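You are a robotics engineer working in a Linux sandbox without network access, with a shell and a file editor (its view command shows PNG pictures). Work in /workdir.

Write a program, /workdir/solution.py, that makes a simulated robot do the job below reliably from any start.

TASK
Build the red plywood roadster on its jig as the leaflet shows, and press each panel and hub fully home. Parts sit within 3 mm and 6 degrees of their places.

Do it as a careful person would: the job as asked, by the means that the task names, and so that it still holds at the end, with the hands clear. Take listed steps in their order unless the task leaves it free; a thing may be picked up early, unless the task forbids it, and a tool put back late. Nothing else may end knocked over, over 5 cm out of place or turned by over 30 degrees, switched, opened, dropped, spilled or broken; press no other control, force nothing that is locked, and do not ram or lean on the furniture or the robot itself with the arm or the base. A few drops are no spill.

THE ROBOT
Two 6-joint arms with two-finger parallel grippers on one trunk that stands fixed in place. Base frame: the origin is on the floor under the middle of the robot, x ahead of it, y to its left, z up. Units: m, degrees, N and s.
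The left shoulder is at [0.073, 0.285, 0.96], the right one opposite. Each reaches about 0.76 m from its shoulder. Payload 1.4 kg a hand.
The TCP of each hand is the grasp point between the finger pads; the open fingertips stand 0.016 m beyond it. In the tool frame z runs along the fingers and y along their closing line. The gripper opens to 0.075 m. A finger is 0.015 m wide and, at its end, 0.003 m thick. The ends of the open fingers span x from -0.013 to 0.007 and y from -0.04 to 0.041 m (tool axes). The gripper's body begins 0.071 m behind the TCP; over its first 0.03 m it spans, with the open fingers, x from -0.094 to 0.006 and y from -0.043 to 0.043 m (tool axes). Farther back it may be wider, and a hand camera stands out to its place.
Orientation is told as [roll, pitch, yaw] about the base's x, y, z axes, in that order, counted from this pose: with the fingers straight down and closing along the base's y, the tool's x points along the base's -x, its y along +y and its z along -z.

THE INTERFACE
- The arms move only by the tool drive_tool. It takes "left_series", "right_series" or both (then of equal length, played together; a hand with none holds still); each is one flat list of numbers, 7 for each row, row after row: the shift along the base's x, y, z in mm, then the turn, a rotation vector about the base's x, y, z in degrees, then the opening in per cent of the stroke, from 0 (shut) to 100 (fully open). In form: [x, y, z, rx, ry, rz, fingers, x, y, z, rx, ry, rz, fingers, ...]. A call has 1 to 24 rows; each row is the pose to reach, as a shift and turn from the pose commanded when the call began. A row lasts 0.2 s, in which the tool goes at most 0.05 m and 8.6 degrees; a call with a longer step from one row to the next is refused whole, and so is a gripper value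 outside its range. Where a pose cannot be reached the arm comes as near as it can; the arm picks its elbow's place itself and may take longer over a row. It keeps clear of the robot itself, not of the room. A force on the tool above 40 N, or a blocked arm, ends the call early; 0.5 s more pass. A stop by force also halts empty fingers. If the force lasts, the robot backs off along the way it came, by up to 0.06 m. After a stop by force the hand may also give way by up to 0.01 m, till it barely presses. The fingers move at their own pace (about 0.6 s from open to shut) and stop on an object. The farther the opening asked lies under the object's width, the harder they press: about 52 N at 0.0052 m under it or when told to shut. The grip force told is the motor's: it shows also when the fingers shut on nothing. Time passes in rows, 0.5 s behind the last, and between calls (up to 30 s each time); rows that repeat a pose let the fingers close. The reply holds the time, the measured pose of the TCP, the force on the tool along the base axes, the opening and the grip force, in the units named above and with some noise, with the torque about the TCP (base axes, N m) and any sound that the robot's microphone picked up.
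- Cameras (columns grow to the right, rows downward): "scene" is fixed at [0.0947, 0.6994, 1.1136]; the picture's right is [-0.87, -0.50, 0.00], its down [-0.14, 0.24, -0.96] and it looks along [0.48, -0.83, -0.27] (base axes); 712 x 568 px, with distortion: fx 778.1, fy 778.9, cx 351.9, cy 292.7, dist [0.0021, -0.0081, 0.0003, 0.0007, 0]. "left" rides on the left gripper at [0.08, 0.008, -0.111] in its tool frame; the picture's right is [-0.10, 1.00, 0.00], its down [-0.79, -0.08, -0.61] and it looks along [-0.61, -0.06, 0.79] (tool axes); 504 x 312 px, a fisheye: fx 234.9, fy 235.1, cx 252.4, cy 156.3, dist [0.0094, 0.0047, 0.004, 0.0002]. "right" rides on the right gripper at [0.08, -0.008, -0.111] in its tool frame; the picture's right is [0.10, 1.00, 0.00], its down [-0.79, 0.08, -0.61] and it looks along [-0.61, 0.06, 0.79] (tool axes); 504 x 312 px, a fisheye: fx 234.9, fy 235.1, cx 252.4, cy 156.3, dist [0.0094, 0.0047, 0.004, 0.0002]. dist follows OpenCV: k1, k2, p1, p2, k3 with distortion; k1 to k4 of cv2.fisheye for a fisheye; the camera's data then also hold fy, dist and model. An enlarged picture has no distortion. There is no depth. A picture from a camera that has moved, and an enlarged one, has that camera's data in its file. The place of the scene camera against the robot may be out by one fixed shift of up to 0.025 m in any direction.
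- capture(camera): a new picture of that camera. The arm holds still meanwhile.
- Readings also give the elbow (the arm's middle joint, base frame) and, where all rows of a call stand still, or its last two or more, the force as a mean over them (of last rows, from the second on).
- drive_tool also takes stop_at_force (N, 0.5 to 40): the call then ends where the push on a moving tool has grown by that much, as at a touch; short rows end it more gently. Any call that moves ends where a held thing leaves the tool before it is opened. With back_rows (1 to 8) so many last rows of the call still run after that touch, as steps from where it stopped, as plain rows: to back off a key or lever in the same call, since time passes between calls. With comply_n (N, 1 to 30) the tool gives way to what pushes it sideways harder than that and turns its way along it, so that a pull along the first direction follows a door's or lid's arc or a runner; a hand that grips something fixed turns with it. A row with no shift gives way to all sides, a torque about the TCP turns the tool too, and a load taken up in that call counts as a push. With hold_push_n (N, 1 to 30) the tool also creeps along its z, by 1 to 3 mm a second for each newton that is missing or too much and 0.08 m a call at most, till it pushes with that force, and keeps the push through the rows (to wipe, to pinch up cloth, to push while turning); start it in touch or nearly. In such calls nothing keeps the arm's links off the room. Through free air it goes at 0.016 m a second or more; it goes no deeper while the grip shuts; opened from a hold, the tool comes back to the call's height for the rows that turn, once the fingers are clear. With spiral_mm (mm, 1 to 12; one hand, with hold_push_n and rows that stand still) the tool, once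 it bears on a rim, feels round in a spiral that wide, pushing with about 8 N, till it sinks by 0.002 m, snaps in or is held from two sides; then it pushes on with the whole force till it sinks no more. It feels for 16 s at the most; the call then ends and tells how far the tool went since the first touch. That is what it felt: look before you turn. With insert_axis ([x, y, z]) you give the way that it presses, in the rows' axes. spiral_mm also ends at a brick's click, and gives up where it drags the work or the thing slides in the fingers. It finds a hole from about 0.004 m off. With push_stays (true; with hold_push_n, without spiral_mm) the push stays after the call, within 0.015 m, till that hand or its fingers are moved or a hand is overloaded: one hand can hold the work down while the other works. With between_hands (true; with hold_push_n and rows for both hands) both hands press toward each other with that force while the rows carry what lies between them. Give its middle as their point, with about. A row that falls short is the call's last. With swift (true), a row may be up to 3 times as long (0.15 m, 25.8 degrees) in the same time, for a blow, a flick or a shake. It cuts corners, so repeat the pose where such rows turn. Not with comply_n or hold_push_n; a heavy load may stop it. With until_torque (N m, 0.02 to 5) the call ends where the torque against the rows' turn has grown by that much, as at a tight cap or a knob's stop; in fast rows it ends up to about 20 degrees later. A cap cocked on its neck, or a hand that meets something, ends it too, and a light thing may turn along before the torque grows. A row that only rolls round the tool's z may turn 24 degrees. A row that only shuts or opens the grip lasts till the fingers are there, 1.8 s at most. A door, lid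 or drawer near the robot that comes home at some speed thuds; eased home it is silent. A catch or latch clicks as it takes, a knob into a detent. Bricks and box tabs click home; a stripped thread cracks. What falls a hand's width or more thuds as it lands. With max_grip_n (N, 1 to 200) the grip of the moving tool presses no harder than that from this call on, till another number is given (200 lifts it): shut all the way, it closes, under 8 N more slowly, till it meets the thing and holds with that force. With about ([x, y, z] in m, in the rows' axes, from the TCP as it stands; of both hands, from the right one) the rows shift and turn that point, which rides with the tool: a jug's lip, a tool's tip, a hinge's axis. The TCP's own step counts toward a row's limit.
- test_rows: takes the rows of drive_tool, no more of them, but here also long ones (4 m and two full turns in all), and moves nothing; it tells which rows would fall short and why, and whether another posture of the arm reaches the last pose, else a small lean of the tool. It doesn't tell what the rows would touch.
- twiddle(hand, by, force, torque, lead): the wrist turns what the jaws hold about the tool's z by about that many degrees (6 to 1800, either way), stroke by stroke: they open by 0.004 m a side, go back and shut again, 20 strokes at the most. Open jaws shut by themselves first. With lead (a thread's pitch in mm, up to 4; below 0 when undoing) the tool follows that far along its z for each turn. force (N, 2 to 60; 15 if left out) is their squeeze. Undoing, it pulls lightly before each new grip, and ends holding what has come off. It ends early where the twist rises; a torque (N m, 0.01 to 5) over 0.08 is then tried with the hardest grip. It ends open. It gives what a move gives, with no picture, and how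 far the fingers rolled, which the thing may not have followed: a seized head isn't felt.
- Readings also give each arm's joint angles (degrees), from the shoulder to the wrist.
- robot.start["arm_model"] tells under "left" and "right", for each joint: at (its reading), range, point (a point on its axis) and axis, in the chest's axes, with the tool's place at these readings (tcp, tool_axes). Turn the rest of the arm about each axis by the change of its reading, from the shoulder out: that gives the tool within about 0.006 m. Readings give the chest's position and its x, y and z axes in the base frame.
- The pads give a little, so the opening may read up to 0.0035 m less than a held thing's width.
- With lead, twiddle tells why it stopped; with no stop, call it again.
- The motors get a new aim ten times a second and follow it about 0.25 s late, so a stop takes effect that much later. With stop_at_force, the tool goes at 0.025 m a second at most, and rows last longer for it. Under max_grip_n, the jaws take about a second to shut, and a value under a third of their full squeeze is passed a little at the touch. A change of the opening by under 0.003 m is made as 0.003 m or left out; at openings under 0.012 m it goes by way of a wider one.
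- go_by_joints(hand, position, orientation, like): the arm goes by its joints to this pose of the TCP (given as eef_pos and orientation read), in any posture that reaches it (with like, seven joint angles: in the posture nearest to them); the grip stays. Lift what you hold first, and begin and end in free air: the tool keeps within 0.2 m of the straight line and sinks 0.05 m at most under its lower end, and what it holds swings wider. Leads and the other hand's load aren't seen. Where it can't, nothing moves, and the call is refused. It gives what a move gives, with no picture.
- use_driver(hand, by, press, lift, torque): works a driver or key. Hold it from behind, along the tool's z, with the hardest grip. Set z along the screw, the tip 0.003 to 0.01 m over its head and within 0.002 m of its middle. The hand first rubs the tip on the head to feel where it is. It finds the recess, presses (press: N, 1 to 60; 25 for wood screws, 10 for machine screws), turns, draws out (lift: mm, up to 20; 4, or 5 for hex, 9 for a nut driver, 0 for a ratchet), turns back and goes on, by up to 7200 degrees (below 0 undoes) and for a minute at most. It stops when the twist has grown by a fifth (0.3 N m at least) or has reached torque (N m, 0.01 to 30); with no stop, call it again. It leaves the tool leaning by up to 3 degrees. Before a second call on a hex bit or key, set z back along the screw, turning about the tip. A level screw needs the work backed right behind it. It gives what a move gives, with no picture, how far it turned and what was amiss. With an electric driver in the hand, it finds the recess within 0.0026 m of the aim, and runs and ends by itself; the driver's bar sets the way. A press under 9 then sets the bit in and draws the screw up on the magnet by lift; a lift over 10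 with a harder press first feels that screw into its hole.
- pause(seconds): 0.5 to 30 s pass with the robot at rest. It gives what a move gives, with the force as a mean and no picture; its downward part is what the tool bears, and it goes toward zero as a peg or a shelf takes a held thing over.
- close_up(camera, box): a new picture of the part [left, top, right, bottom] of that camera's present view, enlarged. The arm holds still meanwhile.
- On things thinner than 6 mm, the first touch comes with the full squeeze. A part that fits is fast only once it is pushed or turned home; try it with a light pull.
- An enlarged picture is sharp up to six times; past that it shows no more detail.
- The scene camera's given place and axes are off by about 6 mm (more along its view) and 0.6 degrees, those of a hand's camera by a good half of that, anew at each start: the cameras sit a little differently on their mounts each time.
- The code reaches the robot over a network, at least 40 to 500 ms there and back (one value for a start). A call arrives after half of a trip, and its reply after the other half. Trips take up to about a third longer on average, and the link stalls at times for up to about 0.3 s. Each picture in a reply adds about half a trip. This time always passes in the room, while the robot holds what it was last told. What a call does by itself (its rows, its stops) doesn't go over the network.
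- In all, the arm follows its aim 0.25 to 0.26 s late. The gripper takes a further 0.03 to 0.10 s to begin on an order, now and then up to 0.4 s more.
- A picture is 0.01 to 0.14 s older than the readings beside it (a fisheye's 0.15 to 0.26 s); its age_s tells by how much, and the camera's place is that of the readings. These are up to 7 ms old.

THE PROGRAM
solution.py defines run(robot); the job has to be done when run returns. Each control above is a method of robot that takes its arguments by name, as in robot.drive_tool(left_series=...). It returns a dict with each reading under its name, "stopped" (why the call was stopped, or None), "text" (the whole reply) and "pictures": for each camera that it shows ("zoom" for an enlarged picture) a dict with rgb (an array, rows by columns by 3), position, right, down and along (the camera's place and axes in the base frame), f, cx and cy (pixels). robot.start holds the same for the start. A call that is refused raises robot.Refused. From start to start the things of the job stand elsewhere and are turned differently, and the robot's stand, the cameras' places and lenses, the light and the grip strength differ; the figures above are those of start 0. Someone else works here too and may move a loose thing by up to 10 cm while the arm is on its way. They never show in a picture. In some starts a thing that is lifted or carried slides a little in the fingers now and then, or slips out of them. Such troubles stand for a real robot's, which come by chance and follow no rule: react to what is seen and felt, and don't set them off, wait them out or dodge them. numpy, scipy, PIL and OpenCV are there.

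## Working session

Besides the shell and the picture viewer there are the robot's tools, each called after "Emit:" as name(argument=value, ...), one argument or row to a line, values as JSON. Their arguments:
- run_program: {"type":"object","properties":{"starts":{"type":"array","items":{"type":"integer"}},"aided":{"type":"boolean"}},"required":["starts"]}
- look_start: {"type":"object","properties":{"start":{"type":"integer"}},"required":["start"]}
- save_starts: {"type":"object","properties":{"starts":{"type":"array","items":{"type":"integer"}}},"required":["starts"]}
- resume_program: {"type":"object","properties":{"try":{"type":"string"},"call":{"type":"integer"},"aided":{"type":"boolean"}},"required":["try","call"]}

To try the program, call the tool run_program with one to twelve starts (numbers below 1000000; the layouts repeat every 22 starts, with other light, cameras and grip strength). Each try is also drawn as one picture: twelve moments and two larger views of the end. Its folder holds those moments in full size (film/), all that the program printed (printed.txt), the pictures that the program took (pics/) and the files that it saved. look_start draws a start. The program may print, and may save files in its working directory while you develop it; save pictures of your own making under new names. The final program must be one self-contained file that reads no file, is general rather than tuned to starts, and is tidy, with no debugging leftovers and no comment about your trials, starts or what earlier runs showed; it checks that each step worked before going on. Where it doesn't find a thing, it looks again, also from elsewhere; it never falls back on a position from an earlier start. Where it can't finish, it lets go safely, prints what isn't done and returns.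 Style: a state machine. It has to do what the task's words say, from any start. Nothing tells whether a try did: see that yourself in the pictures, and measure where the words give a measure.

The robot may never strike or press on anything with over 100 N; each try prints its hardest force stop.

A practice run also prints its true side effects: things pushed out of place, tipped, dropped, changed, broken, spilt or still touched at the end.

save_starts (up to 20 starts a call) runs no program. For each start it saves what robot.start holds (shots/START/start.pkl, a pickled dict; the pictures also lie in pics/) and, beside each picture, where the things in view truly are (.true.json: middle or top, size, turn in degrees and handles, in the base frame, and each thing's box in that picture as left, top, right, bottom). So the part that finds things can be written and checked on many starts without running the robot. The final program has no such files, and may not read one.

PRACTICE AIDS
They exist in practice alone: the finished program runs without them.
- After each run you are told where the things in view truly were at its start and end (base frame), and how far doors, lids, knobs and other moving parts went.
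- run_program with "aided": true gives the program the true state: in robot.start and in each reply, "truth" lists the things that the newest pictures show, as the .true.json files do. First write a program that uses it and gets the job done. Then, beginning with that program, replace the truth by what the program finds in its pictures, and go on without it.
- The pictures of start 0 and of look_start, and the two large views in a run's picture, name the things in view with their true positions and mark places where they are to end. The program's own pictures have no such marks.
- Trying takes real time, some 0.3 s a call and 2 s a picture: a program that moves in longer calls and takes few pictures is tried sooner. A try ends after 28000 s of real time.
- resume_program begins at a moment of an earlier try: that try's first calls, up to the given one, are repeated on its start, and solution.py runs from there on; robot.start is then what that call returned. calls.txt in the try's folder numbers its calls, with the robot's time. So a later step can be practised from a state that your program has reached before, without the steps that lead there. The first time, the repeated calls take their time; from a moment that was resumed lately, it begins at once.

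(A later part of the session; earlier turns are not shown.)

```bash
cd /workdir; wc -l src/*; cat build.sh
```

```text
    98 src/10_geometry.py
   248 src/20_solids.py
   142 src/30_models.py
   208 src/40_vision.py
    73 src/45_search.py
   141 src/47_stray.py
    99 src/50_world.py
    81 src/55_kinematics.py
   311 src/60_arm.py
   375 src/70_planner.py
   252 src/80_cell.py
   575 src/90_job.py
  2603 total
#!/bin/bash
# build.sh final | build.sh "dict(ck=..., until=...)" [experiment.py]
cd /workdir
python3 - "$@" <<'PY'
import sys,glob,re
src='\n\n'.join(open(f).read().strip('\n')+'\n' for f in sorted(glob.glob('src/*.py')))
if sys.argv[1]!='final':
    src+='\nOPT = '+sys.argv[1]+'\n'+(open(sys.argv[2]).read() if len(sys.argv)>2 else '')+open('dev/wrap.py').read()
else:
    src=re.sub(r'(?m)^ *note\(.*\)\n','',src); assert 'note(' not in src
compile(src,'solution.py','exec');open('solution.py','w').write(src)
PY
```

```bash
cd /workdir; cat src/70_planner*
```

```text
# ----------------------------------------------------------------------------------------------------------- planner

FINGERTIP, SPIN_COST = 16.0, 2.0
SIGHT = np.array([(x, y, FINGERTIP) for x in (-12, 3, 18) for y in (-14, 0, 14)], float)
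TIP_CORNERS = np.array([(5.5, 0, FINGERTIP), (7, 0, FINGERTIP - 1.5), (-4, 0, FINGERTIP), (-7, 0, FINGERTIP - 1.5)])


class Place:
    """Where a part belongs on the car. It goes in along way, and at each gate, so many mm from home, has to find a
    slot by moving along an axis. It may be let go at loose mm. The last push leans toward the middle of the jig.
    Behind it may be the place of a part that it is to hold on."""

    def __init__(self, name, kind, position, way, gates, loose, flips=(), spins=1, behind=None):
        self.name, self.kind, self.way, self.gates, self.entry, self.loose = name, kind, way, gates, gates[0][0], loose
        self.level, self.behind = way @ Z == 0, behind
        self.push = unit(way - 0.15 * Z if self.level else way - 0.12 * np.sign(position[1]) * Y)
        self.poses = [shift(*position) @ turn(180 * flip) @ turn(360 * k / spins * Y)
                      for flip in (0 * Z, *flips) for k in range(spins)]


def leaflet():
    """The places in the order of the leaflet's steps; within a step, the tail's come first."""
    corners = [(f"{end} {hand}", x, side) for end, x in zip(("rear", "front"), AXLES[::-1])
               for hand, side in SIDES.items()]
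    wheels = [Place(f"{name} wheel", "wheel", (x, side * 47.2, AXLE_HEIGHT), -side * Y, [(15.3, X)], 2, [Z], 36)
              for name, x, side in corners]
    hubs = [Place(f"{name} hub", "hub", (x, side * 54, AXLE_HEIGHT), -side * Y, [(8.5, X)], 0, [Z], 2, wheel)
            for (name, x, side), wheel in zip(corners, wheels)]
    crossing = [(36, Y), (14, X), (5, X)]
    return [*(Place(f"{hand} side", "side", (0, side * TRACK, 0), -Z, [(20, Y), (11, X), (6, Y)], 2)
              for hand, side in SIDES.items()),
            Place("rear wall", "wall", (REAR_WALL_X, 0, 0), -Z, crossing, 2, [Z]),
            Place("front wall", "wall", (FRONT_WALL_X, 0, 0), -Z, crossing, 2, [Z]),
            Place("tailboard", "tailboard", (TAILBOARD_X, 0, 0), -Z, crossing, 2),
            Place("radiator", "radiator", (RADIATOR_X, 0, 0), -Z, crossing, 2),
            Place("rear deck", "rear deck", (76, 0, 47), -Z, [(8, X)], 1),
            Place("engine cover", "engine cover", (-69.5, 0, 47), -Z, [(8, X)], 1),
            Place("windscreen", "windscreen", (WINDSCREEN_X, 0, 0), -Z, [(40, Y), (18, X), (5, X)], 2),
            *wheels, *hubs]


class Grasp:
    """A pose of the tool in a part's frame, with the part's width there and the opening to come at it with.
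    Where the part turns as the fingers shut, the tool comes at it in another pose. Not all are fit to put it in."""

    def __init__(self, pose, width, play, cost, approach=None, fit=True):
        self.fit = fit
        self.pose, self.width, self.opening, self.cost = pose, width, min(width + 2 * play, STROKE), cost
        self.approach = pose if approach is None else approach


def grasps(spot, axis, width, depth, play, cost=0.0, about=-Z, angles=range(-70, 71, 5)):
    """The grasps that close along an axis on a spot, with the fingertips by a depth beyond it."""
    for angle, sign in itertools.product(angles, (1, -1)):
        along = apply(turn(angle * axis), about)
        pose = frame(np.cross(sign * axis, along), sign * axis, spot) @ shift(-1, 0, depth - FINGERTIP)
        yield Grasp(pose, width, play, cost)


def rim_grasps(radius, depth, slants, fit=True):
    for angle, slant in itertools.product(range(0, 360, 30), slants):
        out = apply(turn(angle * Y), Z)
        for grasp in grasps(radius * out, Y, 6, depth, 6, about=-out, angles=[slant]):
            yield Grasp(grasp.pose, 6, 6, abs(slant) / 60, fit=fit)


def panel_grasps(tab):
    return [*grasps((0, 0, 48.5), Y, 2 * tab, 3, 6), *grasps((0, 0, 43), X, 6, 5, 6, 1.0, angles=range(-60, 61, 15))]


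def side_grasps():
    found = [grasp for x, z in ((-85, 26), (-54, 26), (-25, 26), (0, 24), (61, 26), (88, 26))
             for grasp in grasps((x, 0, z), Y, 6, 6, 6, abs(x) / 40, angles=range(-60, 61, 10))]
    for first, second in itertools.pairwise(STATIONS):
        middle = (first + second) / 2
        found += grasps((middle, 0, 30), X, second - first - 6.4, 5, 1.6, 1.5 + abs(middle) / 40)
    return found


def cover_grasps(middle, end):
    square = [grasp for about in (-Z, Z) for grasp in grasps((middle, 0, 0), Y, 56, 4, 6, 1.5, about)]
    askew = [Grasp(grasp.pose, 56, 10, 3.5 + abs(skew) / 8, turn(skew * Z) @ grasp.pose)
             for grasp in square[:len(square) // 2] for skew in (-32, -24, -16, -8, 8, 16, 24, 32)]
    return [*square, *askew, *grasps((end, 0, 0), Z, 6, 5, 6, 2.0, -np.sign(end) * X, range(-60, 61, 20))]


def tip_grasps(spot, axis, width, play, toward, most=70):
    """The grasps that close along an axis, with the foremost corners of the fingertips as far toward as a spot."""
    for lean, sign in itertools.product(range(-most, most + 1, 10), (1, -1)):
        pose = frame(np.cross(sign * axis, apply(turn(lean * axis), toward)), sign * axis, spot)
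        yield Grasp(pose @ shift(-TIP_CORNERS[np.argmax(apply(pose, TIP_CORNERS) @ toward)]), width, play, 0)


def pocket_grasps(hub):
    """The grasps across the level diameter of a hub in its rack, as it stands or after it has been spun there."""
    up = hub.pose[2, :3]
    upright = turn(heading(up[[2, 0]]) * Y)
    for way, tilt in itertools.product((Y, -Y), (5, 10, 15, 20)):
        pose = turn(tilt * np.cross(way, Z)) @ frame(way, np.cross(way, Z))
        corners = apply(pose, TIP_CORNERS)
        pose = upright @ shift((1.3 - (corners @ way).max()) * way - (3.3 + corners[:, 2].min()) * Z) @ pose
        yield Grasp(pose, 26, 4, (tilt / 20) ** 2)
        for spin in (*range(-50, -5, 5), *range(10, 55, 5)):
            yield Grasp(turn(spin * Y) @ pose, 26, 4, (tilt / 20) ** 2 + SPIN_COST, pose)


def spans(slab):
    """The ways across a cut-out from an edge to another that is parallel to it: middle, direction and width."""
    found = {}
    for start, run, normal in zip(slab.starts, slab.runs, slab.normals):
        count = int(norm(run) / 18 + 0.8)
        spots = start + (np.arange(count)[:, None] + 0.5) / max(count, 1) * run
        for spot, other in itertools.product(spots, np.flatnonzero(slab.normals @ normal < -0.985)):
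            width = (spot - slab.starts[other]) @ normal
            along = (spot - width * normal - slab.starts[other]) @ unit(slab.runs[other])
            if 5 < width < 62 and 2 < along < norm(slab.runs[other]) - 2:
                middle = spot - width / 2 * normal
                span = apply(slab.pose, (*middle, 0)), slab.pose[:3, :2] @ normal, width
                found.setdefault((*np.round(middle / 12), round(width / 3)), span)
    return list(found.values())


def edge_grasps(slab):
    """Grasps across the thickness all round a part, to pass it on by."""
    hull = wound(cv2.convexHull(slab.rings[0].astype(np.float32))[:, 0], 1)
    for start, run in zip(hull, np.roll(hull, -1, axis=0) - hull):
        inward, count = unit(run[::-1] * (-1, 1)), int(norm(run) / 25 + 0.55)
        for spot in start + 6 * inward + (np.arange(count)[:, None] + 0.5) / max(count, 1) * run:
            if slab.colour_at(spot + np.array(circle(0, 0, 3.5, 6))).all():
                spot, about = apply(slab.pose, (*spot, 0)), slab.pose[:3, :2] @ inward
                for grasp in grasps(spot, slab.pose[:3, 2], 6, 4, 6, about=about, angles=(-30, 0, 30)):
                    yield Grasp(grasp.pose, 6, 6, 0.5 + norm(spot - (0, 0, 20)) / 50, fit=False)


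def shoves(holder, way, near):
    """The poses of the shut fingers beside a rack or stand, from which to push it along a way, best near a point."""
    outline, way = np.array(rectangle(-1, 1, -1, 1)) * holder.shape.extent[:2], way @ holder.pose[:3, :3]
    for start, run in zip(outline, np.roll(outline, -1, axis=0) - outline):
        inward = unit(np.r_[-run[1], run[0], 0])
        spots = np.linspace(start, start + run, int(norm(run) / 10))[1:-1] if inward @ way > 0.6 else ()
        for spot, lean in itertools.product(spots, (0, 12, 24)):
            spot, over = np.r_[spot, 6] - (9 + lean / 5) * inward, turn(lean * np.cross(Z, way))
            for grasp in tip_grasps(spot, apply(over, way), 0, 0, apply(over, -Z), 50):
                yield Grasp(grasp.pose, 0, 0, norm(apply(holder.pose, spot) - near) / 25 + lean / 20)


def diameters(width):
    return [((0, 0, 0), apply(turn(angle * Y), X), width) for angle in range(0, 180, 15)]


def hub_grasps():
    """The grasps across a hub's diameters. Those that show the camera only its rim cost more."""
    for (_, axis, width), way in itertools.product(diameters(26), (Y, -Y)):
        for grasp in tip_grasps(1.3 * way, axis, width, 4, way, 80):
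            grasp.cost = max(0, 2 - 6 * abs(unit(apply(grasp.pose, (80, 0, -111)))[1]))
            yield grasp


def roomy(kind, choices, gap=-0.5):
    """Those of some grasps in which neither hand meets the part with its camera, its body or its open fingers."""
    hands, part = [Hand(Body("ghost", None), side) for side in SIDES.values()], [Body(kind, SHAPES[kind])]
    return [grasp for grasp in choices if clearance(hands[0].at(grasp.approach, grasp.opening)[:2], part, 1) > gap
            and all(clearance(hand.at(grasp.pose, grasp.opening)[2:], part, 12) >= 12 for hand in hands)]


GRASPS = {
    "side": roomy("side", side_grasps()),
    "wall": panel_grasps(15),
    "radiator": panel_grasps(10),
    "tailboard": panel_grasps(6),
    "windscreen": [*grasps((0, 0, 70), Y, 69, 4.5, 6), *grasps((0, 0, 80), X, 6, 4, 6, 0.5, angles=range(-60, 61, 15))],
    "engine cover": roomy("engine cover", cover_grasps(-6, -38)),
    "rear deck": roomy("rear deck", [*cover_grasps(-1, 33), *grasps((12, 0, 0), Y, 56, 3.5, 6)]),
    "wheel": list(rim_grasps(21, 5, range(-55, 56, 5))),
    "hub": list(hub_grasps()),
}
PRESSING = {"engine cover": list(grasps((-22, 0, 0), Y, 54.5, 3.5, 6))}
PASSING = {kind: roomy(kind, edge_grasps(SHAPES[kind].slabs[0])) for kind in GRASPS}
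PASSING.update(wheel=GRASPS["wheel"][::9], hub=list(rim_grasps(9.5, 3.5, range(-40, 41, 10), False)))


@functools.cache
def stray_grasps(kind):
    """The grasps on the edges of a part that lies on either face. The wide ones may be askew till the fingers shut."""
    slab, found = SHAPES[kind].slabs[0], []
    ways = diameters(56) if kind == "wheel" else spans(slab)
    manners = ((0, 2), (0, 5), (15, 10), (-15, 10), (30, 15), (-30, 15))
    for (spot, axis, width), down, (skew, play) in itertools.product(ways, slab.pose[:3, 2] * [[1], [-1]], manners):
        if skew == 0 or width > 25 and kind != "wheel":
            swing = twist(np.r_[0, 0, 0, skew * down], np.array(spot))
            found += [Grasp(grasp.pose, width, play, abs(skew) / 5 + 4 / play, swing @ grasp.pose, False)
                      for grasp in tip_grasps(spot + 1.6 * down, axis, width, 0, down)]
    return roomy(kind, found, 0.8)


def square_to(axes, offset):
    """What is left of an offset across some axes."""
    return offset - axes * (axes @ offset)[..., None]


def posture_cost(joints, tools):
    """How awkward postures are: close to a limit, with the wrist folded or the fingers far from upright."""
    margin = np.fmin(slack(joints), 0.02 * (joints[..., 2] - STRAIGHT) ** 2)
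    tilt = np.degrees(np.arccos(np.clip(-tools[..., 2, 2], -1, 1)))
    cost = 22 / np.maximum(margin - 2, 0.5) + ((joints[..., 4] - 90) / 45) ** 2 + (tilt / 50) ** 2
    return np.where(margin > 2.5, cost, np.inf)


class Hold:
    """An arm's grasp on a part at a pose."""

    def __init__(self, arm, grasp, pose, cost):
        self.arm, self.grasp, self.pose, self.cost = arm, grasp, pose, cost


class Site:
    """Where a part is to be held: at any of some poses, with room for the hand at some offsets from there.
    The fingers come open to take it, or else hold it and are to let go with some play. They may have to push there.
    It has a cost if the camera's view is barred at the first two offsets, or if a level part would go on in jerks."""

    def __init__(self, poses, offsets, obstacles, play=None, push=None, level=False):
        self.poses, self.offsets, self.obstacles, self.play = np.array(poses), offsets, obstacles, play
        self.push, self.level, self.crowdings = push, level, {}

    def tool(self, grasp):
        return grasp.approach if self.play is None else grasp.pose

    def stations(self, tools):
        """The tool at each offset. Open fingers come square to their closing line."""
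        for offset in self.offsets:
            station = tools.copy()
            station[..., :3, 3] += square_to(tools[..., :3, 1], offset) if self.play is None else offset
            yield station

    def costs(self, arm, choices):
        tools = self.poses @ np.array([self.tool(grasp) for grasp in choices])[:, None]
        costs = np.max([posture_cost(arm.joints_for(station), tools) for station in self.stations(tools)], 0)
        costs += arm.handicap
        return costs if self.push is None else costs + norm(np.cross(tools[..., :3, 2], self.push)) ** 2

    def crowding(self, arm, grasp, tool):
        """The cost of having little room for the fingers and the hand, and things in front of the camera."""
        fingers, hand, hidden = 6.0, 18.0, []
        for station in self.stations(tool):
            bodies = arm.ghost.at(station, grasp.opening if self.play is None else grasp.width + 2 * self.play)
            fingers, hand = clearance(bodies[:2], self.obstacles, fingers), clearance(bodies[2:], self.obstacles, hand)
            if min(fingers, hand / 3) < 0.3:
                return np.inf
            eye = apply(station, arm.mount[:3, 3])
            rays = apply(station, SIGHT) - eye
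            hidden.append(np.mean(cast(self.obstacles, eye, unit(rays))[0] < 0.7 * norm(rays)))
        cost = 4 / (fingers + 0.7) + 18 / (hand + 2) + 40 / (hand + 1) ** 2 - 1
        if not self.level:
            return cost + 3.5 * max(hidden[:2])
        rates = jacobian(arm.side, arm.joints_for(tool), apply(tool, PINCH))
        return cost + 30 * max(hidden[:2]) + 30 * jerkiness(rates, unit(self.offsets[1]))

    def known_crowding(self, arm, grasp, pose):
        tool = pose @ self.tool(grasp)
        key = arm.name, grasp.opening, np.round(tool + 0.0123, 1).tobytes()
        if key not in self.crowdings:
            self.crowdings[key] = self.crowding(arm, grasp, tool)
        return self.crowdings[key]

    def holds(self, arm, choices, count, source=None):
        """The best holds here; given a source with one pose, only with grasps that also serve there."""
        costs = self.costs(arm, choices) + [[grasp.cost] for grasp in choices]
        costs = costs + source.costs(arm, choices) if source else costs
        found, tried, taken = [], len(self.crowdings), set()
        for index in np.argsort(costs, axis=None)[:np.isfinite(costs).sum()]:
            row, column = divmod(index, len(self.poses))
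            enough = len(found) >= count and costs[row, column] > found[count - 1].cost - 0.6
            if enough or len(self.crowdings) > tried + 300:
                break
            grasp, pose = choices[row], self.poses[column]
            if row in taken:
                continue
            cost = costs[row, column] + (source.known_crowding(arm, grasp, source.poses[0]) if source else 0)
            cost += self.known_crowding(arm, grasp, pose) if np.isfinite(cost) else 0
            if np.isfinite(cost):
                taken.add(row)
                found = sorted(found + [Hold(arm, grasp, pose, cost)], key=lambda hold: hold.cost)
        return found[:count]


def meeting_poses():
    turns = Rotation.random(3000, random_state=0).as_matrix()
    spots = np.array(list(itertools.product((390, 440, 490), (-60, 0, 60), (910, 950))), float)
    poses = np.tile(np.eye(4), (len(turns), 1, 1))
    poses[:, :3, :3], poses[:, :3, 3] = turns, spots[np.arange(len(poses)) % len(spots)]
    return poses


MEETING_POSES, HANDOVER_COST, BACK_OFF = meeting_poses(), 3.0, 50.0


def parting(part, pair):
    """The least gap to the other arm and the part, as either arm comes to a meeting from its rest or goes back."""
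    gap = 20.0
    for hold, other in (pair, pair[::-1]):
        still = other.arm.phantom(other.arm.joints_for(part.pose @ other.grasp.pose), other.grasp.opening, [])
        start = hold.arm.joints_for(part.pose @ hold.grasp.pose @ shift(0, 0, -BACK_OFF))
        for share in np.linspace(0, 0.8, 8) ** 2:
            moving = hold.arm.phantom(start + share * (REST - start), hold.grasp.opening, [])
            gap = clearance(moving, still + [part], gap)
    return max(gap, 0)


def meeting(part, given, taken, obstacles):
    """The best hold in the air for one arm to take a part from the other, if the two grasps leave each other room."""
    pair, gap, best = (given, taken), 20.0, None
    for backs in ((0, 0), (0, 20), (20, 0), (0, BACK_OFF), (BACK_OFF, 0)):
        gap = clearance(*[hold.arm.ghost.at(hold.grasp.pose @ shift(0, 0, -back), hold.grasp.opening)
                          for hold, back in zip(pair, backs)], gap)
    if gap < 4:
        return None
    poses = MEETING_POSES @ shift(-(given.grasp.pose[:3, 3] + taken.grasp.pose[:3, 3]) / 2)
    costs = sum(Site(poses, [0 * Z], []).costs(hold.arm, [hold.grasp])[0] - hold.arm.handicap for hold in pair)
    costs += HANDOVER_COST + 40 / gap + 0.3 * RANDOM.random(len(poses))
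    for index in np.argsort(costs)[:min(12, np.isfinite(costs).sum())]:
        if best and best.cost < costs[index] + 1:
            break
        bones, bodies, free = [], [Body(part.name, part.shape, poses[index])], True
        for hold in pair:
            tool = poses[index] @ hold.grasp.pose
            free &= slack(hold.arm.joints_for(tool @ shift(0, 0, -BACK_OFF))) > 5
            joints = links(hold.arm.side, hold.arm.joints_for(tool))[2:5, :3, 3]
            bones.append(np.vstack([np.linspace(a, b, 8) for a, b in itertools.pairwise(joints)]))
            bodies += hold.arm.ghost.at(tool, hold.grasp.opening)
        if free and norm(bones[0][:, None] - bones[1]).min() > 130 and clearance(bodies, obstacles, 30) >= 30:
            cost = costs[index] + 100 / (parting(bodies[0], pair) + 5) - 4
            best = best if best and best.cost < cost else Hold(taken.arm, taken.grasp, poses[index], cost)
    return best


def route_cost(route):
    return sum(hold.cost for hold in route) if route and all(route) else np.inf


def handovers(part, routes, holds, obstacles, limit=40):
    """Routes that go on from some others to holds of the other arm, over a meeting in the air."""

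    def promise(option):
        route, hold = option
        first, second = (apply(end.grasp.pose, (-30, 0, -60)) for end in (route[-1], hold))
        return route_cost(route) + hold.cost + (min(norm(first - second) - 170, 30) / 30) ** 2

    longer = []
    for arm in holds:
        options = itertools.product([route for route in routes if route[-1].arm is not arm], holds[arm])
        longer += [[*route, meeting(part, route[-1], hold, obstacles), hold]
                   for route, hold in sorted(options, key=promise)[:limit]]
    return sorted(filter(all, longer), key=route_cost)


def best_route(rig, part, source, target, held=None):
    """The holds by which a part gets from its source, or from a present hold, to its target."""
    choices, passing, routes = GRASPS[part.name], PASSING[part.name], []
    racked = part.name == "hub" and part.carrier.name == "wheel rack"
    direct = [held.grasp] if held else list(pocket_grasps(part)) if racked else choices
    for arm in [held.arm] * held.grasp.fit if held else rig.arms:
        for end in target.holds(arm, direct, 1, source):
            routes.append([held or Hold(arm, end.grasp, part.pose, 0), end])
    if min(map(route_cost, routes), default=np.inf) > 12:
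        takings = choices * (not racked) + passing + (stray_grasps(part.name) if part.carrier.name == "table" else [])
        ends = {arm: target.holds(arm, choices, 60) for arm in rig.arms}
        begun = [[held]] if held else [[hold] for arm in rig.arms for hold in source.holds(arm, takings, 8)]
        for count in (1, 2, 3):
            routes += handovers(part, begun, ends, target.obstacles)[:1]
            if count == 3 or min(map(route_cost, routes), default=np.inf) < 10 + 10 * count:
                break
            middles = {arm: [Hold(arm, grasp, None, grasp.cost) for grasp in passing] for arm in rig.arms}
            begun = handovers(part, begun, middles, target.obstacles, 60)
    best = min(routes, key=route_cost, default=None)
    return best and best[:1] + [hold for hold in best[1:] if hold.pose is not None]
```

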